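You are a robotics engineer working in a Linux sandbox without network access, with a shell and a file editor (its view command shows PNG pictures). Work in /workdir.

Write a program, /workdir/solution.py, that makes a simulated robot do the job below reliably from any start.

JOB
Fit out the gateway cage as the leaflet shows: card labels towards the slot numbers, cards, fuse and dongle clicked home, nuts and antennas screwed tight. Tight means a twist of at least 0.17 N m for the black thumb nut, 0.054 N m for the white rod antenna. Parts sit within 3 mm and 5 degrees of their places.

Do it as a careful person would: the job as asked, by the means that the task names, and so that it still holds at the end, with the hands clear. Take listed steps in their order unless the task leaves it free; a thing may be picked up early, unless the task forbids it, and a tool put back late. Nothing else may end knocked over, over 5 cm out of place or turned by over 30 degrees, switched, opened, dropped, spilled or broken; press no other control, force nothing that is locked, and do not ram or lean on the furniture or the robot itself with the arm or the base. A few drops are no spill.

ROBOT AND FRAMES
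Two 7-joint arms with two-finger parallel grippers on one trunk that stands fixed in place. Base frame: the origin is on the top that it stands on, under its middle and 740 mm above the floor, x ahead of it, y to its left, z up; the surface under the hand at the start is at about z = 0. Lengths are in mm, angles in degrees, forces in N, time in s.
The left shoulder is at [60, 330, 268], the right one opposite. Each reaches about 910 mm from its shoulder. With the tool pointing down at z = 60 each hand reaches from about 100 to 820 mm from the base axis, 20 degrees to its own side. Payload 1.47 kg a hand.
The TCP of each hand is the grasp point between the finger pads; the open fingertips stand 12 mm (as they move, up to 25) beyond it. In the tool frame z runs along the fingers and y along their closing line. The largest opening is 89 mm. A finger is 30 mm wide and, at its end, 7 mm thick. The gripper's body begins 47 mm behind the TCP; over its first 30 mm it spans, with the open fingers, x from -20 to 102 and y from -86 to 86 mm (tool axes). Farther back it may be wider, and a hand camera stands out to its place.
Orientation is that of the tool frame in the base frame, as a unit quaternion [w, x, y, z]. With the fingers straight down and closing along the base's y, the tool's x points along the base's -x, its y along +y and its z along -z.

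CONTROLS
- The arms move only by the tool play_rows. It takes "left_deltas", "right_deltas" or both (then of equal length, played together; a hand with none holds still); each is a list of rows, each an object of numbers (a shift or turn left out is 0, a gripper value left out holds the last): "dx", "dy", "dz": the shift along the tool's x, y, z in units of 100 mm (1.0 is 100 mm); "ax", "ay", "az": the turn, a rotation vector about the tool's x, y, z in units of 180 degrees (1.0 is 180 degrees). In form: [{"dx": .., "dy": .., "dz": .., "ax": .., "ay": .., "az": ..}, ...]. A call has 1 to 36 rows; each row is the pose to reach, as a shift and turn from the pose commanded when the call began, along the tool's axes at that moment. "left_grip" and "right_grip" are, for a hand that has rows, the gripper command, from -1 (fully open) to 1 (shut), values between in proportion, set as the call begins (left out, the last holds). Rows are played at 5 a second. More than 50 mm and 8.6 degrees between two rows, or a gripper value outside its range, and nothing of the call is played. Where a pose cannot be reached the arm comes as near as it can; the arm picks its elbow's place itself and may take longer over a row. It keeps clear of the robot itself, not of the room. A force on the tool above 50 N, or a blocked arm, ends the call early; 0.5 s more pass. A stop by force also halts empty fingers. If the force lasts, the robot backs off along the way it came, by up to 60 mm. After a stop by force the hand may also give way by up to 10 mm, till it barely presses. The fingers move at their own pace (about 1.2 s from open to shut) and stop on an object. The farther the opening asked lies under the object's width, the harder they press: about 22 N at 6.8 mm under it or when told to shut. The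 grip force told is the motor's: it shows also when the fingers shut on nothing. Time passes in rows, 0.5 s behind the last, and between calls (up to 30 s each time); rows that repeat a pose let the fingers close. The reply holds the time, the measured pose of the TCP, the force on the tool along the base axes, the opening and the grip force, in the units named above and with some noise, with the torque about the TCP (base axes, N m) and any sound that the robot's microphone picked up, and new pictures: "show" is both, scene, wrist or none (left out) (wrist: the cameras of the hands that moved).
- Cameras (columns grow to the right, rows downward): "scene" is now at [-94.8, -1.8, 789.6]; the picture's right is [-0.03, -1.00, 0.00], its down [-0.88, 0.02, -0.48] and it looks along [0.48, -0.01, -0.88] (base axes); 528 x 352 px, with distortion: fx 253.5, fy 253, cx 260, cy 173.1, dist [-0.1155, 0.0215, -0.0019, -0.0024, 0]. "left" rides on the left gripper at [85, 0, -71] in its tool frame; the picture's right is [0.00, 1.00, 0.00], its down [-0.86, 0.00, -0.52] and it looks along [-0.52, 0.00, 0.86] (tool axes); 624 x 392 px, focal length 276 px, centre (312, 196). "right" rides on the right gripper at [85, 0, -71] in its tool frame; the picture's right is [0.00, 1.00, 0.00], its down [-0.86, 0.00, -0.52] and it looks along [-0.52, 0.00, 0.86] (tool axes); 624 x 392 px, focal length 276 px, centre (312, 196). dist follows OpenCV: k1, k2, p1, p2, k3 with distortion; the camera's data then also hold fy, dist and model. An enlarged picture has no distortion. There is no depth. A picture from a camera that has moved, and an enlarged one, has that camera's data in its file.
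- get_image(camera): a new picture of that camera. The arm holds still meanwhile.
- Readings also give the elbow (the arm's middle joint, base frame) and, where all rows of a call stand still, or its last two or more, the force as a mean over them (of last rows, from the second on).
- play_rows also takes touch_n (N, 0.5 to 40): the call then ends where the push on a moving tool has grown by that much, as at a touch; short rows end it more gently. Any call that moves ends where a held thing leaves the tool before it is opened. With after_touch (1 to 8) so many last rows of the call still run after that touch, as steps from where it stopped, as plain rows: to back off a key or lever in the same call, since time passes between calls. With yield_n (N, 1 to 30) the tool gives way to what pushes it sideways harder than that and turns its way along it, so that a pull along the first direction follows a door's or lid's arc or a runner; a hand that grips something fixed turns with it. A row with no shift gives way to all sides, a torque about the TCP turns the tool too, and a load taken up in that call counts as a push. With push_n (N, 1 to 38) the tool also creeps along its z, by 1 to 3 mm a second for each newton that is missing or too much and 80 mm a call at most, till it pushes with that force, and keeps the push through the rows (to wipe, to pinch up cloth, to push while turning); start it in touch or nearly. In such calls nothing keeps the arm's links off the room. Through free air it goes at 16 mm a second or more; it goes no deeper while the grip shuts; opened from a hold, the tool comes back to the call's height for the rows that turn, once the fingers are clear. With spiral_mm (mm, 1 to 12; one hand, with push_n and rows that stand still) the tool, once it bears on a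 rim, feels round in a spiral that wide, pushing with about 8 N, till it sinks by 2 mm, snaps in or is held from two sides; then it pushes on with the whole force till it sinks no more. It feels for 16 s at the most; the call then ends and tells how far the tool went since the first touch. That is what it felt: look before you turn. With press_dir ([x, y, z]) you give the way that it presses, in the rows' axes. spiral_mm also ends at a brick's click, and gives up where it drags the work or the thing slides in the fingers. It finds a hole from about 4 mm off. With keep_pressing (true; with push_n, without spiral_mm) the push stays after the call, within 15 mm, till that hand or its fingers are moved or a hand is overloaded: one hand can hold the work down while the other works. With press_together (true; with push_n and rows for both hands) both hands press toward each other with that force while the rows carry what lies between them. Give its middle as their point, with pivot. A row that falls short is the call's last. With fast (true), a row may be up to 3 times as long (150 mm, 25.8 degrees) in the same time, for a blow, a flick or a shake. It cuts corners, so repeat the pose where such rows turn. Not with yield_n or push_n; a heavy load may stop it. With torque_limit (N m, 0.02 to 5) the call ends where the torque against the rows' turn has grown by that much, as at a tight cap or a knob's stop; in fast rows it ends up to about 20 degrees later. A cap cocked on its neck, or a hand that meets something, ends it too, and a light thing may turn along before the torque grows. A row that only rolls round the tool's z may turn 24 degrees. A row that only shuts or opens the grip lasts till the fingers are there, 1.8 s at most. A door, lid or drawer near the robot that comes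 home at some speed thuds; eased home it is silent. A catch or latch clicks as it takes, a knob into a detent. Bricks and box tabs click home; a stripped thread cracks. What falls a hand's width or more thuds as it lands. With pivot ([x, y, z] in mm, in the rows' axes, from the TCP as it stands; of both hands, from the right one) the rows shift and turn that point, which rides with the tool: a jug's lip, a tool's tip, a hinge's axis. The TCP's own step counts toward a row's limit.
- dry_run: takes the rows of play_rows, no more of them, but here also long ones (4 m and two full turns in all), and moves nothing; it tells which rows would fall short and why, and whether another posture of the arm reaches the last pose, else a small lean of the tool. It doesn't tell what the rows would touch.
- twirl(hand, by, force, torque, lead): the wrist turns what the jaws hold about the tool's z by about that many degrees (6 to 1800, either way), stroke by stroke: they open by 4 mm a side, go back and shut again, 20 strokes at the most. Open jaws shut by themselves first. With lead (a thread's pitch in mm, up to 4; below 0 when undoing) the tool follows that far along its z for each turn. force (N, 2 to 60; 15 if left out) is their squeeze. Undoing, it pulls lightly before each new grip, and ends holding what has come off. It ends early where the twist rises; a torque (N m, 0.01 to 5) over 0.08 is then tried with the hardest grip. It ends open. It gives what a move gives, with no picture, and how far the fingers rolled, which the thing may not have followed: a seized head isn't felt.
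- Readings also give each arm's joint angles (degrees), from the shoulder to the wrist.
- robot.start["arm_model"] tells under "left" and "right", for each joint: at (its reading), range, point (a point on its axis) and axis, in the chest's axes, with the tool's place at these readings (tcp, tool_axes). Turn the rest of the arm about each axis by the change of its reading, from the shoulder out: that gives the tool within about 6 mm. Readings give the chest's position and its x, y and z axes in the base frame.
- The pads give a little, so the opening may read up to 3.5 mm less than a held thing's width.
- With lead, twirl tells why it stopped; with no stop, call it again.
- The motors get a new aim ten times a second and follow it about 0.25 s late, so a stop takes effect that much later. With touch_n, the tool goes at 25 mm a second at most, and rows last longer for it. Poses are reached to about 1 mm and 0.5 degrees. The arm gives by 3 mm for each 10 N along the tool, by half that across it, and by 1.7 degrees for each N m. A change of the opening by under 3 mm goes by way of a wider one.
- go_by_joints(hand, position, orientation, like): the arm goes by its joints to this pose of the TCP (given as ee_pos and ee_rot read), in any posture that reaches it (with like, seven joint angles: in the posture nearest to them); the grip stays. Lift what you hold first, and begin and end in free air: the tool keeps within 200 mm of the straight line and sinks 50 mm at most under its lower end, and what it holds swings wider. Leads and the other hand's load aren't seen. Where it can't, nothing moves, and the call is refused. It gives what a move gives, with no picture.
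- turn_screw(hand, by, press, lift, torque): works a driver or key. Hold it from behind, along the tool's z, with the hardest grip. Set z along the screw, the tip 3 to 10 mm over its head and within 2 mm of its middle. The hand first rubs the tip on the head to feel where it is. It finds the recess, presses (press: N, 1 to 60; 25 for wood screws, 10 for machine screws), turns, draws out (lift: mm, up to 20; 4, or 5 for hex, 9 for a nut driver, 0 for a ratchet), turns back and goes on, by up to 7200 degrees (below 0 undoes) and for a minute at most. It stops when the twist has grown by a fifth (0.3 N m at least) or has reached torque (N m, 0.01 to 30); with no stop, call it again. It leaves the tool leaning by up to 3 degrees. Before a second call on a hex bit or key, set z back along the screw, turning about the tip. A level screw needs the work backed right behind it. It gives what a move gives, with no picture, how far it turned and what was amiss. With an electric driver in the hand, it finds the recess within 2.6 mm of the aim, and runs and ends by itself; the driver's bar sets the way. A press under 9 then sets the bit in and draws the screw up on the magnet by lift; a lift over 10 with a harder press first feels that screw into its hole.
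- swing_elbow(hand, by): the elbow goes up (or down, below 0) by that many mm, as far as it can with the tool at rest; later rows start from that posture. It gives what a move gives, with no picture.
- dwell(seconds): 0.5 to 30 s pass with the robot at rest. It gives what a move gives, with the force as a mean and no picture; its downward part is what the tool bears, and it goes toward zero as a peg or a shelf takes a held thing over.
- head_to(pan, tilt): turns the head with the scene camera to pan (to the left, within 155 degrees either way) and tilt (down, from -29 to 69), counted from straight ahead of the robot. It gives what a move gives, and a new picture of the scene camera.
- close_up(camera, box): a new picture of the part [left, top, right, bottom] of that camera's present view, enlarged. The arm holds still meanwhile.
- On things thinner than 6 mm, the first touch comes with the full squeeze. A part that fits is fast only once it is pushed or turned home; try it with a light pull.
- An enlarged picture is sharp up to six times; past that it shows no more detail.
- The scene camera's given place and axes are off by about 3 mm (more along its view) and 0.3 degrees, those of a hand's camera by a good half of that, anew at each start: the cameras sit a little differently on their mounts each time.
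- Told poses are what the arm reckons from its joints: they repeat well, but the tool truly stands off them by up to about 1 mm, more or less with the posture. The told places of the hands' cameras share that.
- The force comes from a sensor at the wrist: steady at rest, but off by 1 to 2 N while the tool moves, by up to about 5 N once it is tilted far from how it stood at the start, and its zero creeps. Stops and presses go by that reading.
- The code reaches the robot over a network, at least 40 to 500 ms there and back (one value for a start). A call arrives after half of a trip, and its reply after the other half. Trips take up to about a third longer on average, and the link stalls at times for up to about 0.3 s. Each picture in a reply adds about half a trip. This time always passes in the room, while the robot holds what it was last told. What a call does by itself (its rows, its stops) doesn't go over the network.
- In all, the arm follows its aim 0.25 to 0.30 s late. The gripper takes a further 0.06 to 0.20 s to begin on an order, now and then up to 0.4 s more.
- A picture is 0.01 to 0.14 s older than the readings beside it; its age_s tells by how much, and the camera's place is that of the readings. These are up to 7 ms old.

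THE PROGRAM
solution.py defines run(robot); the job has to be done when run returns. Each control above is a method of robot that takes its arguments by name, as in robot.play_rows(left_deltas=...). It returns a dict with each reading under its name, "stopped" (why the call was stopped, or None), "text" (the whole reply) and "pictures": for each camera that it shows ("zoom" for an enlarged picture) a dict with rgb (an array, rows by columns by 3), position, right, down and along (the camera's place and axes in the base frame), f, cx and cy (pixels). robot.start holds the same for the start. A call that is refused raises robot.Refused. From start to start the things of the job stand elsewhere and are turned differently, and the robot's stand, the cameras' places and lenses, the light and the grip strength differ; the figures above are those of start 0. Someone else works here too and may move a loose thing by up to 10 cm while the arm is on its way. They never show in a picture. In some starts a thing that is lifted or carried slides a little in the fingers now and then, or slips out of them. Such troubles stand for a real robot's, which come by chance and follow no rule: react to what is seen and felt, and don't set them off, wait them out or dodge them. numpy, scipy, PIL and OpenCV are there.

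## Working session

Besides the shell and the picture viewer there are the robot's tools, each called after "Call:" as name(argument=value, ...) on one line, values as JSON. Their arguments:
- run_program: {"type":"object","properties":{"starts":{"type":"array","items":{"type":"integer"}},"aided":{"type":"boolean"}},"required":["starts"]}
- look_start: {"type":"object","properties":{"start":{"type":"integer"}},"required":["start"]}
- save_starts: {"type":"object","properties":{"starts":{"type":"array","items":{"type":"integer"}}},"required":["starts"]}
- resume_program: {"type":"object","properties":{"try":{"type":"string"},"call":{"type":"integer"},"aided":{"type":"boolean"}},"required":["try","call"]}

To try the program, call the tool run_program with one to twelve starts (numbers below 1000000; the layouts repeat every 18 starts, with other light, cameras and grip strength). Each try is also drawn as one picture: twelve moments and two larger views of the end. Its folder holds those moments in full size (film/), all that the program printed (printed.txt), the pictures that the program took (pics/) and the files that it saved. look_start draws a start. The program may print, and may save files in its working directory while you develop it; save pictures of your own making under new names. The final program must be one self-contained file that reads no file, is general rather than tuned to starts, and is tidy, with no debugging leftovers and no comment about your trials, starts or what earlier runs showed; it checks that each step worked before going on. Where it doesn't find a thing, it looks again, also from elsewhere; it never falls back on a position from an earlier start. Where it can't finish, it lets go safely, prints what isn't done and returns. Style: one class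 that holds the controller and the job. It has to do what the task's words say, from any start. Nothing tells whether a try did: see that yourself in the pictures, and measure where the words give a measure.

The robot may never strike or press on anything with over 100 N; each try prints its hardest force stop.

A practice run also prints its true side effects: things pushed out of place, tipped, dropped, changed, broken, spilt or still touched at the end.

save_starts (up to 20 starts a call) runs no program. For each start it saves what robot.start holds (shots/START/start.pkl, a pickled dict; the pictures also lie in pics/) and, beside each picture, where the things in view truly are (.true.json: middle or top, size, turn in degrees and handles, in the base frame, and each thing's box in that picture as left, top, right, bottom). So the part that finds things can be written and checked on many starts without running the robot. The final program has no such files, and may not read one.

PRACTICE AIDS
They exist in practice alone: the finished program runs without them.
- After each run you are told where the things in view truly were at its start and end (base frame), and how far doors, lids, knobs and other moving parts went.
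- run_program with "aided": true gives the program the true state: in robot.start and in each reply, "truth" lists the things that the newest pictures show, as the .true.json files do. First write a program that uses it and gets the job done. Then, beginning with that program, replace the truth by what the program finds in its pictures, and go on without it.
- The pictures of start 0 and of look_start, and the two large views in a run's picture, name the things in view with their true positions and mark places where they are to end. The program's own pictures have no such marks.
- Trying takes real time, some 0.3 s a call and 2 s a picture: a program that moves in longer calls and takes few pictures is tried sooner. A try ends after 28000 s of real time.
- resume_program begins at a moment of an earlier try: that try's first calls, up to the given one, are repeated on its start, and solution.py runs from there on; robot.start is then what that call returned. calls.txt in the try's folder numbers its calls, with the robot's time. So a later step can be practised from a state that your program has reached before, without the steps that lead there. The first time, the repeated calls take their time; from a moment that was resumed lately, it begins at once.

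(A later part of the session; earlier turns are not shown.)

```bash
cd /workdir && cat src/50_fitting* dev/debug.py mk.py lg.sh dev/mock2.py dev/st.py dev/why.py
```

```text
    # ------------------------------------------------------------ fitting the parts

    def nearest_seat(self, thing):
        """A thing's seat, turned the way that is nearest to how the thing now stands."""
        seat = self.seat_of(thing)
        if thing.kind in ROUND:
            local = levelled(inv(seat) @ thing.pose)
            return seat @ shift(*-local[:2, 3]) @ local
        seats = seat @ like_turns(thing.kind)
        return seats[apart(thing.pose, seats)[1].argmin()]

    def in_line(self, thing):
        """Whether a thing is already on its way into its seat."""
        error = untwist(inv(self.nearest_seat(thing)) @ thing.pose)
        return norm(error[:2]) < 3 and np.degrees(norm(error[3:])) < 5 and -4 < error[Z] < thing.entry - 1

    def height(self, hand):
        """How high the held thing stands over its seat."""
        held = self.held[hand]
        return (inv(self.seat_of(held.thing)) @ self.tool(hand) @ held.mount)[Z, 3]

    def tool_for(self, hand, height):
        """The tool's pose that holds the thing at a height over its seat."""
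        held = self.held[hand]
        held.thing.pose = self.tool(hand) @ held.mount
        return self.nearest_seat(held.thing) @ shift(z=height) @ inv(held.mount)

    def lower(self, hand, height, **options):
        """Takes the held thing straight to a height over its seat."""
        return self.glide(hand, shift(z=height - self.height(hand)) @ self.tool(hand), **options)

    def press(self, hand, force, **options):
        """Presses straight down."""
        return self.play(hand, np.zeros((4, 6)), push_n=force, press_dir=(-self.tool(hand)[Z, :3]).tolist(), **options)

    def sight_cage(self, hand):
        """Sees anew, past the held thing, where the cage stands."""
        view, held = self.view_thing(hand, self.cage), self.held[hand]
        view.blockers = joined([view.blockers, moved(self.tool(hand) @ held.mount, held.thing.shape.solid) + [0, 0, 0, 0, 1]])
        result = self.judge(self.cage, [view], (3, 3, 0.2, 0.05, 0.05, 3), (2, 1, 0.5, 0.25))
        if result.score < 0.35:
            raise RuntimeError("the cage isn't where it was")
        self.cage.pose = levelled(result.pose)

    def bring_over(self, hand):
        """Carries the held thing to just over its seat, and lines it up by sight."""
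        held = self.held[hand]
        thing = held.thing
        tools = self.seat_of(thing) @ like_turns(thing.kind) @ inv(held.mount)
        room = gap(hands_at(tools, held.width, 8), self.surroundings(), 4)
        tools, room = tools[room > 0], room[room > 0]
        lift = np.maximum(CRUISE - lowest_point(moved(tools, self.load_boxes(hand))), thing.entry + 20)
        self.park(OTHER[hand])
        if not self.take_up(self.options(hand, np.stack([shift(z=lift) @ tools, tools], 1), 10 * (4 - room))):
            raise RuntimeError(f"there is no way to the seat of the {thing.name}")
        for _ in range(5):
            self.check_hold(hand)
            self.sight_cage(hand)
            goal = self.tool_for(hand, thing.entry + 4)
            close = max(apart(self.tool(hand), goal)) < 1
            self.insist(self.glide(hand, goal, pace=8, touch_n=6))
            self.settle(hand, goal)
            if close:
                break

    def enter(self, hand):
        """Lowers the held thing into its guides, or onto its stud, feeling for the way if it meets a rim."""
        thing = self.held[hand].thing
        self.lower(hand, thing.entry - 9, pace=1.5, touch_n=4)
        if self.height(hand) > thing.entry - (7 if thing.entry > 20 else 3):
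            self.press(hand, 8, spiral_mm=3.5)
        if self.height(hand) > thing.entry - (7 if thing.entry > 20 else 1):
            raise RuntimeError(f"the {thing.name} didn't find its way in")

    def push_home(self, hand):
        """Presses the held thing into its seat, harder each time till it has clicked or lies on it."""
        thing = self.held[hand].thing
        self.lower(hand, 0, pace=4, touch_n=7)
        for force in (6, 12, 17, 22, 28, 36):
            reply = self.press(hand, force)
            if self.height(hand) < 1.5 and (thing.kind in UNLATCHED or "heard" in reply):
                break
        self.press(hand, 1)
        self.let_go(hand, 25)

    def screw_tight(self, hand):
        held = self.held[hand]
        thing = held.thing
        self.press(hand, 4)
        self.say(f"h {self.height(hand):.1f}")
        self.held[hand] = None
        for _ in range(4):
            reply = self.call("twirl", hand=hand, by=1800, lead=0.7, torque=1.3 * TIGHT[thing.kind])
            thing.pose = self.tool(hand) @ held.mount
            self.say(f"off {untwist(inv(self.nearest_seat(thing)) @ thing.pose)}")
            if reply["stopped"]:
                break
        self.draw_back(hand, 25)

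    def confirm(self, hand, thing):
        """Sees that a thing sits in its place; from then on it is part of the cage."""
        self.rise(hand)
        view = self.view_thing(hand, thing, 25)
        thing.pose = seat = self.nearest_seat(thing)
        result = self.judge(thing, [view], (1, 1, 3, 1, 1, 1), (2, 1, 0.5, 0.3))
        distance, angle = apart(seat, result.pose)
        if result.score < 0.3 or distance > 2.5 or angle > 4:
            raise RuntimeError(f"the {thing.name} doesn't sit in its place")
        self.cage.shape = combined(self.cage.shape, thing.shape, inv(self.cage.pose) @ seat)
        thing.pose, thing.fitted = None, True

    def fit_part(self, thing):
        views = self.locate(thing)
        for room, other in self.neighbours(thing, 6):
            if room < 0 and middle_of(other)[Z] > middle_of(thing)[Z] and self.move_aside(other):
                views = self.locate(thing)
        hand = self.grasp(thing, views)
        if not hand:
            any(self.move_aside(other) for room, other in self.neighbours(thing, 0) if room < 25)
            raise RuntimeError(f"there was no way to grasp the {thing.name}")
        if not self.in_line(thing):
            self.lift(hand)
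            if not self.ready_to_fit(hand):
                hand = self.hand_over(hand)
            self.bring_over(hand)
            self.enter(hand)
        if thing.kind in TIGHT:
            self.screw_tight(hand)
        else:
            self.push_home(hand)
        self.confirm(hand, thing)

    def free_hands(self):
        """After a mishap: takes both hands out of the way, putting down what they hold."""
        for hand in sorted(HANDS, key=lambda hand: self.held[hand] is not None) * 2:
            try:
                self.rise(hand)
                if self.held[hand]:
                    self.put_down(hand)
            except RuntimeError as trouble:
                self.say(trouble)

    def persist(self, action, *arguments):
        """Tries an action till it goes through; tells whether it did."""
        for _ in range(ATTEMPTS):
            try:
                action(*arguments)
                return True
            except (RuntimeError, self.robot.Refused) as trouble:
                self.say(trouble)
                self.free_hands()
        return False

    def work(self):
        if self.persist(self.take_stock):
            for thing in self.steps:
                if not (thing.fitted or self.persist(self.fit_part, thing)):
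                    break
                self.say(f"the {thing.name} is fitted")
        for hand in HANDS:
            self.persist(self.park, hand)
        missing = [thing.name for thing in self.steps if not thing.fitted]
        self.say("not done: " + ", ".join(missing) if missing else "the cage is fitted out")


def run(robot):
    CageFitter(robot).work()


# ======== development only
import os, pickle, time, traceback
cv2.setNumThreads(1)
np.set_printoptions(precision=1, suppress=True, linewidth=200)
DEG = np.array([1, 1, 1, 57.3, 57.3, 57.3])
def _overlay(v, shape, pose, others):
    im = (255 * (v.rgb / 255.) ** .8).astype(np.uint8)
    i, P, m = outline(shape, pose, v.eye, joined([others, v.blockers]))
    for u in project(v, placed(pose, P))[0]:
        if abs(u).max() < 3000: cv2.circle(im, (int(u[0] * 16), int(u[1] * 16)), 12, (255, 0, 255), -1, cv2.LINE_AA, 4)
    return im
class Debug(CageFitter):
    n = 0
    def log(s, *a):
        with open('log.txt', 'a') as f: print(s.n, '%.0f' % s.state['time'], *a, file=f)
    def say(s, t):
        s.log('SAY', t)
        if str(t).startswith(('not done', 'the cage is fitted')): print(str(t)[:60])
    def call(s, control, **k):
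        s.n += 1
        try: r = super().call(control, **k)
        except s.robot.Refused as e: s.log('REFUSED', control, e); raise
        h = k.get('hand') or ('left' if 'left_deltas' in k else 'right' if 'right_deltas' in k else None)
        extra = [l for l in r['text'].split('\n') if l and not l.startswith(('time', 'left_', 'right_', 'chest', 'head', 'left joints allow', 'right joints allow')) and l != r['stopped']]
        if h:
            a = {x: y for x, y in k.items() if x not in ('hand', 'position', 'orientation', 'like', 'press_dir') and 'deltas' not in x}
            d = np.array(list(k[h + '_deltas'][-1].values())) * [100, 100, 100, 180, 180, 180] if control == 'play_rows' else s.joints(h).round()
            s.log(' .', control[:4], h[0], d, a, '@', s.tool(h)[:3, 3], 'F', s.force(h), 'w', s.state[h + '_gripper_width'], s.state[h + '_finger_force'], 'Tz', s.state[h + '_torque'][2], '|', (r['stopped'] or '').split('; the comm')[0].replace('the force on the tool changed by as much as was asked', 'TOUCH').replace('stopped in ', ''), extra or '')
        elif any('ound' in l for l in extra): s.log(' .', control, extra)
        return r
    def view_of(s, shot):
        v = super().view_of(shot); v.rgb = shot.picture['rgb']; return v
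    def draw(s, tag, views, thing, pose):
        os.makedirs('dbg', exist_ok=True)
        if views: cv2.imwrite('dbg/%04d_%s_%s.jpg' % (s.n, tag, thing.kind[:3]), np.hstack([_overlay(v, thing.shape, pose, s.surroundings(thing, part='opaque')) for v in views[-3:]])[..., ::-1])
    def judge(s, thing, views, slack, scales):
        r = super().judge(thing, views, slack, scales)
        s.log('JUDGE', thing.name, len(views), 'merit %.2f score %.2f n %d' % (r.merit, r.score, r.total), 'at', placed(r.pose, thing.shape.centre[None])[0], 'up %.2f' % r.pose[2, 2], 'moved', untwist(inv(thing.pose) @ r.pose) * DEG)
        s.draw('j%d' % len(views), views, thing, r.pose); return r
    def check_hold(s, hand):
        held = s.held[hand]; m = held.mount
        try: super().check_hold(hand)
        finally:
            r = fit(held.thing.shape, s.tool(hand) @ held.mount, evidence(held.thing.shape, [held.view]), s.surroundings(part='opaque'), (.001,) * 6, (.2,), 1500)
            s.log('HOLD', held.thing.name, 'score %.2f n %d' % (r.score, r.total), 'change(tool)', untwist(shift(z=-16) @ held.mount @ inv(m) @ shift(z=16)) * DEG); s.draw('hold', [held.view], held.thing, r.pose)
    def calibrate(s, hand):
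        super().calibrate(hand); s.log('CAL', hand, (untwist(s.arms[hand].camera_error) * DEG * 10), s.cage.pose[:3, 3])
    def dump(s):
        d = {k: v for k, v in vars(s).items() if k not in ('robot', 'state') and not callable(v)}
        d['start0'] = s.robot.start; d['st'] = {k: v for k, v in s.state.items() if k != 'pictures'}
        pickle.dump(d, open('state%04d.pkl' % s.n, 'wb')); s.log('DUMP cpu %.0f' % time.process_time())
    def fit_part(s, thing):
        s.dump(); s.log('PART', thing.name); return super().fit_part(thing)
    def press(s, hand, force, **k):
        r = super().press(hand, force, **k); s.off(hand); return r
    def lower(s, hand, height, **k):
        r = super().lower(hand, height, **k); s.off(hand); return r
    def off(s, h):
        t = s.held[h].thing; t.pose = s.tool(h) @ s.held[h].mount
        s.log('  OFF', untwist(inv(s.nearest_seat(t)) @ t.pose) * DEG)
    def pick_options(s, thing):
        o = super().pick_options(thing)
        s.log('PICK', thing.name, len(o), *([o[0].hand, 'cost %.0f' % o[0].cost, 'w', o[0].grasp.width, o[0].grasp.opening, (o[0].grasp.pose @ shift(z=fingertip(o[0].grasp.width)))[:3, 3], o[0].grasp.pose[:3, 2], o[0].joints[1]] if o else []))
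        return o
RESUME = None
EXP = None
def run(robot):
    if RESUME:
        d = pickle.load(open(RESUME, 'rb')); now = dict(robot.start); robot.start.update(d.pop('start0'))
        job = Debug(robot); job.state = {**d.pop('st'), **now}; vars(job).update(d)
        job.take_stock = lambda: None
    else: job = Debug(robot)
    try: exec(EXP, {**globals(), 'job': job, 's': job}) if EXP else job.work()
    except BaseException: job.log(traceback.format_exc()); print(traceback.format_exc()[-300:])
    job.dump()
import glob,sys
s=''.join(open(f).read() for f in sorted(glob.glob('/workdir/src/*.py')))
if 'final' not in sys.argv:
    s=s.replace('import functools','import os; os.environ["OPENBLAS_NUM_THREADS"]="1"\nimport functools',1)+open('/workdir/dev/debug.py').read()
    if len(sys.argv)>1 and sys.argv[1]!='-': s=s.replace('RESUME = None','RESUME = %r'%('/workdir/'+sys.argv[1]))
    if len(sys.argv)>2: s=s.replace('EXP = None','EXP = %r'%open(sys.argv[2]).read())
open('/workdir/solution.py','w').write(s); compile(s,'solution.py','exec'); print(len(s.split('\n')),'lines')
#!/bin/bash
# lg.sh RUN [from [to]] : compact log
awk -v a=${2:-0} -v b=${3:-99999} '($1+0>=a && $1+0<=b)' /workdir/runs/$1/log.txt | sed -E 's/ +/ /g; s/\[ /[/g; s/ \]/]/g; s/-?0\. /0 /g; s/\. ([0-9-])/ \1/g; s/-?0\.\]/0]/g; s/\[0 0 0 0 0 0\]//; s/ Tz -?0\.0[0-9]?//; s/\{\}//; s/ \| *$//; s/(left|right)_grip.: (-?[0-9]\.[0-9]{1,2})[0-9]*/g\2/; s/ \. play//' | tr -d "'" | cut -c1-${W:-230}
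"""kinematic check of the planning with true poses"""
import sys,os,pickle,time
sys.path.insert(0,'/workdir')
from solution import *
class Mock:
    class Refused(Exception): pass
    def __init__(s,n): s.start=pickle.load(open(f'/workdir/shots/{n}/start.pkl','rb'))
    def go_by_joints(s,hand,position,orientation,like):
        return {hand+'_ee_pos':position,hand+'_ee_rot':orientation,hand+'_joint angles':like,'stopped':None}
RM=pickle.load(open('/workdir/data/room.pkl','rb'))
import solution
def setup(n):
    J=CageFitter(Mock(n)); lo,hi,L=RM[n]
    solution.table_corners=lambda p:np.array([lo,hi]); solution.leaflet_pose=lambda *a:L; solution.straightened=lambda p:p
    J.robot.head_to=lambda **k:{'pictures':{'scene':0}}; J.size_up_room()
    G=pickle.load(open(f'/workdir/data/gt{n}.pkl','rb'))
    for t in J.things:
        for i,g in enumerate(G):
            if g[0]==t.kind: t.pose=G.pop(i)[1]; break
    ox,oy=round((lo[0]+50)/50)*50,round((lo[1]+756)/50)*50
    J.trays[0].pose=shift(356+ox,225+oy)@turn(Z,-90);J.trays[1].pose=shift(356+ox,-345+oy)@turn(Z,-90)
    b=J.steps[9]; b.pose=shift(z=11.5)@levelled(b.pose)
    return J
def put(J,h,q):
    p=J.link_poses(h,q)[-1]; J.state.update(J.robot.go_by_joints(h,p[:3,3],np.roll(Rotation.from_matrix(p[:3,:3]).as_quat(),1),q))
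def plan_all(J,n):
    out=[]; t0=time.time()
    for t in J.steps:
        if t.pose is None: continue
        try:
            O=J.pick_options(t)
            for o in O[:80:8]:
                J.park(OTHER[o.hand]); J.state[o.hand+'_gripper_width']=o.grasp.opening
                if J.travel(o.hand,o.joints[0]): break
            else: raise RuntimeError('NOPICK%d'%(len(O)))
            h=o.hand; put(J,h,o.joints[2]); J.held[h]=Record(thing=t,mount=inv(o.grasp.settled),width=o.grasp.width); J.state[h+'_gripper_width']=o.grasp.width; tag=h[0]+'%.0f'%o.cost+'f'*int(o.joints[1][5]<0)
            if not J.ready_to_fit(h):
                for a,b,g in itertools.islice(J.meetings(h),0,20,5):
                    J.state[b.hand+'_gripper_width']=g.opening
                    if J.travel(h,a.joints[0]) and J.travel(b.hand,b.joints[0]): break
                else: raise RuntimeError('NOMEET '+tag)
                put(J,h,a.joints[1]);put(J,b.hand,b.joints[1]);J.held[h]=None;J.held[b.hand]=Record(thing=t,mount=inv(g.pose),width=g.width);J.park(h);h=b.hand;tag+='>%.0f'%(a.cost+b.cost)
            elif slant(o.grasp.pose)>1: tag+='/%.0f'%slant(o.grasp.pose)
            J.check_hold=lambda h:1/0
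            try: J.bring_over(h)
            except ZeroDivisionError: pass
        except RuntimeError as e: tag='!!%s %s'%(e,middle_of(t).round())
        out.append(t.kind[:3]+':'+tag); J.held=dict.fromkeys(HANDS); t.pose=None; t.fitted=True; J.cage.shape=combined(J.cage.shape,t.shape,t.seat)
    print(n,' '.join(out),'t%.0f'%(time.time()-t0),flush=True)
if __name__=='__main__':
  for n in map(int,sys.argv[1:]): plan_all(setup(n),n)
import sys,pickle,time
sys.path.insert(0,'/workdir'); sys.path.insert(0,'/workdir/dev')
from mock2 import *
def load(path):
    d=pickle.load(open('/workdir/'+path,'rb')); m=Mock(0); m.start=d.pop('start0')
    J=CageFitter(m); J.state=d.pop('st'); vars(J).update(d); return J
def show(J):
    for t in J.things: print(t.name, None if t.pose is None else (middle_of(t).round(), round(t.pose[2,2],2), round(np.degrees(np.arctan2(t.pose[1,1],t.pose[0,1]))-90)), 'F' if t.fitted else '')
import sys; sys.path.insert(0,'/workdir/dev')
from st import *
def why(J,t):
    G=grasps_of(t.kind); tools=t.pose@G.poses; i=np.flatnonzero(slant(tools)<62)
    room=gap(hands_at(tools[i],G.width[i],6,25),J.surroundings(t),5); j=i[room>.7]
    print(t.name,middle_of(t).round(),'z',t.pose[:3,2].round(2),'y',t.pose[:3,1].round(2),'slant ok',len(i),'free',len(j),np.unique(G.width[j],return_counts=True))
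    for h in HANDS:
      for w in np.unique(G.width[j]):
        k=j[G.width[j]==w][::3]; out=[]
        for dz in (0,130):
            q,c=J.postures(h,shift(z=dz)@tools[k]); ok=np.isfinite(c)
            l,hh=J.leeway(h,q[ok][:2000],hand_boxes(45),J.airspace(h,PARKED[OTHER[h]])) if ok.any() else (np.array([-99]),)*2
            out.append((int(ok.any(1).sum()),int(l.max()),int(hh.max()),int(((l>0)&(hh>8)).sum())))
        print('  ',h,w,out)
if __name__=='__main__':
    for n,k in ((2,5),(6,4),(15,3),(15,7)):
        J=setup(n); why(J,J.steps[k]); print(J.table, RM[n][2][:2,3])
```

```bash
cd /workdir && python mk.py && cp solution.py /tmp/sol_a.py && (OPENBLAS_NUM_THREADS=1 nohup python dev/mock2.py 1 2 6 10 13 15 > /tmp/mock_a.txt 2>&1 &) ; sleep 2; echo started
```

```text
1816 lines
started
```

Call:
run_program(starts=[3,0,4], aided=true)

```text
start 3: the program ran to its end; ended at 2355 s after 1421 calls; force stops 0; side effects: ts yellow a was pushed out of place; ts red a was pushed out of place; ts red b was pushed out of place; ts red lead was pushed out of place; picture: runs/018_start3/film.png
truly, at the start (base frame, mm): gateway cage middle [303.0, -186.0, 51.0], turned -97.0 degrees; white dust filter middle [408.0, -521.0, 48.0], turned -90.0 degrees; fan cassette middle [408.0, -465.0, 48.0], turned -90.0 degrees; lock bar middle [264.0, 125.0, 16.0], turned -90.0 degrees; red supply card middle [474.0, -92.0, 14.0], turned -145.0 degrees; green input card middle [408.0, -365.0, 48.0], turned -90.0 degrees; yellow radio card middle [174.0, 171.0, 8.0], turned -179.0 degrees; black logic card middle [357.0, -582.0, 12.0], turned -95.0 degrees; green input card middle [534.0, 213.0, 8.0], turned -172.0 degrees; blue network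 card middle [411.0, 30.0, 48.0], turned 88.0 degrees; orange radio card middle [408.0, 125.0, 48.0], turned -90.0 degrees; black thumb nut middle [314.0, 38.0, 13.0], turned 19.0 degrees; black thumb nut middle [313.0, 155.0, 13.0], turned -96.0 degrees; brown fuse carrier middle [333.0, -417.0, 21.0], turned 2.0 degrees; purple licence dongle middle [286.0, -470.0, 26.0], turned -90.0 degrees; white rod antenna middle [286.0, -365.0, 36.0], turned -90.0 degrees
truly, at the end (base frame, mm): gateway cage middle [218.0, -273.0, 51.0], turned -43.0 degrees; white dust filter middle [148.0, -205.0, 54.0], turned 136.0 degrees; fan cassette middle [162.0, -217.0, 54.0], turned 133.0 degrees; lock bar middle [185.0, -307.0, 85.0], turned -43.0 degrees; red supply card middle [181.0, -238.0, 54.0], turned -43.0 degrees; green input card middle [199.0, -254.0, 54.0], turned -44.0 degrees; yellow radio card middle [216.0, -271.0, 54.0], turned -43.0 degrees; black logic card middle [233.0, -287.0, 54.0], turned -43.0 degrees; green input card middle [251.0, -304.0, 54.0], turned -43.0 degrees; blue network card middle [268.0, -320.0, 54.0], turned -43.0 degrees; orange radio card middle [286.0, -337.0, 54.0], turned -43.0 degrees; black thumb nut middle [164.0, 438.0, 9.0], turned -141.0 degrees; black thumb nut middle [103.0, -228.0, 98.0], turned 39.0 degrees; brown fuse carrier middle [372.0, -571.0, 11.0], turned 16.0 degrees; purple licence dongle middle [347.0, -648.0, 26.0], turned -79.0 degrees; white rod antenna middle [362.0, -532.0, 11.0], turned -51.0 degrees
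not done: nut 2, fuse, dongle, antenna of slot 3, antenna of

start 0: the program ran to its end; ended at 1920 s after 1229 calls; force stops 0; side effects: none; picture: runs/018_start0/film.png
truly, at the start (base frame, mm): gateway cage middle [336.0, -60.0, 51.0], turned -90.0 degrees; white dust filter middle [408.0, -421.0, 48.0], turned -90.0 degrees; fan cassette middle [397.0, -336.0, 48.0], turned -36.0 degrees; lock bar middle [264.0, 224.0, 16.0], turned -90.0 degrees; red supply card middle [408.0, 185.0, 48.0], turned -90.0 degrees; green input card middle [206.0, -186.0, 12.0], turned 167.0 degrees; yellow radio card middle [489.0, 351.0, 49.0], turned 133.0 degrees; black logic card middle [429.0, -201.0, 38.0], turned -89.0 degrees; green input card middle [359.0, 130.0, 48.0], turned -73.0 degrees; blue network card middle [485.0, 60.0, 12.0], turned -25.0 degrees; orange radio card middle [408.0, 224.0, 48.0], turned -90.0 degrees; black thumb nut middle [189.0, -48.0, 9.0], turned -115.0 degrees; black thumb nut middle [163.0, 206.0, 9.0], turned 164.0 degrees; brown fuse carrier middle [486.0, -75.0, 17.0], turned -39.0 degrees; purple licence dongle middle [286.0, -370.0, 26.0], turned -90.0 degrees; white rod antenna middle [286.0, -265.0, 36.0], turned -90.0 degrees
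truly, at the end (base frame, mm): gateway cage middle [336.0, -62.0, 51.0], turned -90.0 degrees; white dust filter middle [336.0, 35.0, 54.0], turned 90.0 degrees; fan cassette middle [336.0, 16.0, 54.0], turned -90.0 degrees; lock bar middle [285.0, 218.0, 5.0], turned -140.0 degrees; red supply card middle [336.0, -11.0, 54.0], turned -90.0 degrees; green input card middle [336.0, -34.0, 54.0], turned 90.0 degrees; yellow radio card middle [358.0, 26.0, 144.0], turned -28.0 degrees; black logic card middle [336.0, -83.0, 54.0], turned -90.0 degrees; green input card middle [232.0, 139.0, 11.0], turned -82.0 degrees; blue network card middle [484.0, 64.0, 8.0], turned 152.0 degrees; orange radio card middle [403.0, 160.0, 95.0], turned 105.0 degrees; black thumb nut middle [189.0, -48.0, 9.0], turned -115.0 degrees; black thumb nut middle [163.0, 206.0, 9.0], turned 164.0 degrees; brown fuse carrier middle [486.0, -75.0, 17.0], turned -39.0 degrees; purple licence dongle middle [286.0, -370.0, 26.0], turned -90.0 degrees; white rod antenna middle [286.0, -265.0, 36.0], turned -90.0 degrees
not done: yellow card of slot 3, orange card of slot 7, blue

start 4: the program ran to its end; ended at 1506 s after 1011 calls; force stops 0; side effects: cc nut is still touched; picture: runs/018_start4/film.png
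truly, at the start (base frame, mm): gateway cage middle [336.0, -160.0, 51.0], turned -90.0 degrees; white dust filter middle [408.0, -521.0, 48.0], turned -90.0 degrees; fan cassette middle [504.0, -314.0, 44.0], turned 3.0 degrees; lock bar middle [264.0, 125.0, 16.0], turned -90.0 degrees; red supply card middle [408.0, 85.0, 48.0], turned -90.0 degrees; green input card middle [229.0, -514.0, 17.0], turned 129.0 degrees; yellow radio card middle [204.0, 207.0, 17.0], turned 122.0 degrees; black logic card middle [448.0, -223.0, 11.0], turned -168.0 degrees; green input card middle [408.0, 165.0, 48.0], turned -90.0 degrees; blue network card middle [609.0, 117.0, 8.0], turned -19.0 degrees; orange radio card middle [202.0, -166.0, 8.0], turned -175.0 degrees; black thumb nut middle [298.0, 109.0, 13.0], turned 85.0 degrees; black thumb nut middle [306.0, 205.0, 13.0], turned 10.0 degrees; brown fuse carrier middle [578.0, -516.0, 17.0], turned 164.0 degrees; purple licence dongle middle [290.0, -470.0, 27.0], turned -90.0 degrees; white rod antenna middle [286.0, -365.0, 36.0], turned -90.0 degrees
truly, at the end (base frame, mm): gateway cage middle [335.0, -160.0, 51.0], turned -90.0 degrees; white dust filter middle [335.0, -63.0, 54.0], turned 90.0 degrees; fan cassette middle [335.0, -83.0, 54.0], turned 90.0 degrees; lock bar middle [289.0, -160.0, 85.0], turned -90.0 degrees; red supply card middle [335.0, -109.0, 54.0], turned -90.0 degrees; green input card middle [336.0, -205.0, 54.0], turned -90.0 degrees; yellow radio card middle [335.0, -157.0, 54.0], turned -90.0 degrees; black logic card middle [336.0, -181.0, 54.0], turned -90.0 degrees; green input card middle [335.0, -133.0, 54.0], turned -90.0 degrees; blue network card middle [336.0, -229.0,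 54.0], turned -90.0 degrees; orange radio card middle [336.0, -253.0, 54.0], turned -90.0 degrees; black thumb nut middle [267.0, -432.0, 644.0], turned 59.0 degrees; black thumb nut middle [306.0, 205.0, 13.0], turned 10.0 degrees; brown fuse carrier middle [578.0, -516.0, 17.0], turned 164.0 degrees; purple licence dongle middle [290.0, -470.0, 27.0], turned -90.0 degrees; white rod antenna middle [286.0, -365.0, 36.0], turned -90.0 degrees
not done: nut 1, nut 2, fuse, dongle, antenna of slot 3, ant
```

```bash
cd /workdir; cat /tmp/mock_a.txt; for r in 3 0 4; do echo == $r; grep -E 'SAY' runs/018_start$r/log.txt | cut -c1-150; done
```

```text
1 fan:r17 fil:r23 gre:l102>10 red:r75>18 bla:r83>11 yel:l86>14 ora:l18 blu:l17 gre:r90>16 loc:r55 nut:l24 nut:l25 fus:r127>8 don:r36/15 ant:r77 ant:r67 t40
2 fan:r54/15 fil:r65/15 gre:r110>13 red:r78>15 bla:r83>8 yel:l142>32 ora:l80>21 blu:l18 gre:l24 loc:r47 nut:l19 nut:l24 fus:l24/15 don:r45/15 ant:r104 ant:r70 t23
6 fan:l36/15 fil:r34 gre:r55/15 red:r78>67 bla:r162f>78 yel:l27 ora:r86>23 blu:l18 gre:r78>12 loc:l72 nut:r39 nut:l28 fus:r25 don:r44/15 ant:r79f ant:r100f t23
10 fan:r20 fil:r26 gre:l117>13 red:r79>8 bla:r22 yel:r74>13 ora:l77>16 blu:r78>14 gre:l93>7 loc:r39 nut:l21 nut:l18 fus:l29/15 don:l34/15 ant:l14 t20
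13 fan:r33/15 fil:r32/15 gre:l110>22 red:l86>58 bla:l83>9 yel:l89>15 ora:l24 blu:l31 gre:l129>23 loc:l102 nut:l116 nut:l32 fus:l25 don:l20 ant:r16 ant:l16 t22
15 fan:l26 fil:r25 gre:l75>7 red:l133f>32 bla:r77>15 yel:l84>15 ora:l19 blu:r93>14 gre:l117>15 loc:l107 nut:l85 nut:r24 fus:r14 don:l16 ant:l13 ant:l14 t15
== 3
168 282 SAY the fan slipped out of the fingers
326 522 SAY the fan is fitted
371 589 SAY the filter is fitted
460 722 SAY the green card of slot 2 is fitted
524 824 SAY the red card of slot 1 is fitted
594 932 SAY the black card of slot 4 is fitted
663 1044 SAY the yellow card of slot 3 is fitted
708 1110 SAY the orange card of slot 7 is fitted
755 1180 SAY the blue card of slot 6 is fitted
822 1285 SAY the green card of slot 5 is fitted
864 1345 SAY the lock bar is fitted
886 1385 SAY the nut 1 slipped out of the fingers
934 1461 SAY the nut 1 has to be grasped anew
960 1513 SAY the fingers missed the nut 1
979 1549 SAY the fingers missed the nut 1
1020 1611 SAY h 5.3
1021 1627 SAY off [-7.3  3.5  6.1 -0.1  0.  -0. ]
1024 1629 SAY the nut 1 doesn't sit in its place
1040 1654 SAY h 5.5
1041 1717 SAY off [-0.1 -0.8  3.1 -0.   0.  -0. ]
1042 1779 SAY off [ 0.2 -1.1  0.5 -0.  -0.  -0. ]
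1043 1804 SAY off [-0.9 -1.1  0.6 -0.  -0.  -0. ]
1046 1807 SAY the nut 1 is fitted
1084 1860 SAY h 7.7
1085 1865 SAY off [-8.5  3.9 18.  -0.   0.1  0. ]
1088 1867 SAY the nut 2 doesn't sit in its place
1217 2035 SAY a move was stopped: stopped (left hand): the held thing left the tool; the commanded pose is now the measured one
1237 2085 SAY the fingers missed the nut 2
1265 2128 SAY the cage isn't where it was
1265 2128 SAY there is no place to put the nut 2 down
1265 2128 SAY there is no place to put the nut 2 down
1266 2133 SAY the nut 2 slipped out of the fingers
1315 2196 SAY the cage isn't where it was
1317 2201 SAY the nut 2 slipped out of the fingers
1368 2270 SAY the cage isn't where it was
1368 2270 SAY there is no place to put the nut 2 down
1368 2270 SAY there is no place to put the nut 2 down
1369 2275 SAY the nut 2 slipped out of the fingers
1417 2343 SAY the cage isn't where it was
1419 2350 SAY the nut 2 slipped out of the fingers
1421 2355 SAY not done: nut 2, fuse, dongle, antenna of slot 3, antenna of slot 7
== 0
164 296 SAY the fan slipped out of the fingers
234 407 SAY the fan is fitted
278 477 SAY the filter is fitted
367 618 SAY the green card of slot 2 is fitted
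416 696 SAY the red card of slot 1 is fitted
460 766 SAY the black card of slot 4 is fitted
480 802 SAY the yellow card of slot 3 has to be grasped anew
482 807 SAY the yellow card of slot 3 slipped out of the fingers
596 962 SAY the yellow card of slot 3 isn't to be seen
688 1105 SAY the yellow card of slot 3 isn't to be seen
778 1236 SAY the yellow card of slot 3 isn't to be seen
868 1364 SAY the yellow card of slot 3 isn't to be seen
958 1496 SAY the yellow card of slot 3 isn't to be seen
1048 1630 SAY the yellow card of slot 3 isn't to be seen
1138 1766 SAY the yellow card of slot 3 isn't to be seen
1228 1908 SAY the yellow card of slot 3 isn't to be seen
1229 1920 SAY not done: yellow card of slot 3, orange card of slot 7, blue card of slot 6, green card of slot 5, lock bar, nut 1, nut 2, fuse, dongle,
== 4
196 296 SAY the fan is fitted
242 376 SAY the filter is fitted
289 440 SAY the green card of slot 2 is fitted
337 502 SAY the red card of slot 1 is fitted
403 601 SAY the black card of slot 4 is fitted
440 662 SAY there is no way to the seat of the yellow card of slot 3
549 814 SAY the yellow card of slot 3 is fitted
625 924 SAY the orange card of slot 7 is fitted
692 1023 SAY the blue card of slot 6 is fitted
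725 1077 SAY the fingers didn't get round the green card of slot 5
801 1197 SAY the green card of slot 5 is fitted
842 1253 SAY the lock bar is fitted
881 1306 SAY h 7.4
882 1326 SAY off [ 2.8  6.4  4.2  0.  -0.  -0. ]
885 1328 SAY the nut 1 doesn't sit in its place
936 1392 SAY the nut 1 has to be grasped anew
936 1392 SAY there is no place to put the nut 1 down
936 1392 SAY there is no place to put the nut 1 down
974 1438 SAY there was no way to grasp the nut 1
974 1438 SAY there is no place to put the nut 1 down
974 1438 SAY there is no place to put the nut 1 down
980 1448 SAY there was no way to grasp the nut 1
980 1448 SAY there is no place to put the nut 1 down
980 1448 SAY there is no place to put the nut 1 down
986 1458 SAY there was no way to grasp the nut 1
986 1458 SAY there is no place to put the nut 1 down
986 1458 SAY there is no place to put the nut 1 down
992 1468 SAY there was no way to grasp the nut 1
992 1468 SAY there is no place to put the nut 1 down
992 1468 SAY there is no place to put the nut 1 down
998 1478 SAY there was no way to grasp the nut 1
998 1478 SAY there is no place to put the nut 1 down
998 1478 SAY there is no place to put the nut 1 down
1004 1489 SAY there was no way to grasp the nut 1
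1004 1489 SAY there is no place to put the nut 1 down
1004 1489 SAY there is no place to put the nut 1 down
1010 1500 SAY there was no way to grasp the nut 1
1010 1500 SAY there is no place to put the nut 1 down
1010 1500 SAY there is no place to put the nut 1 down
1011 1506 SAY not done: nut 1, nut 2, fuse, dongle, antenna of slot 3, antenna of slot 7
```

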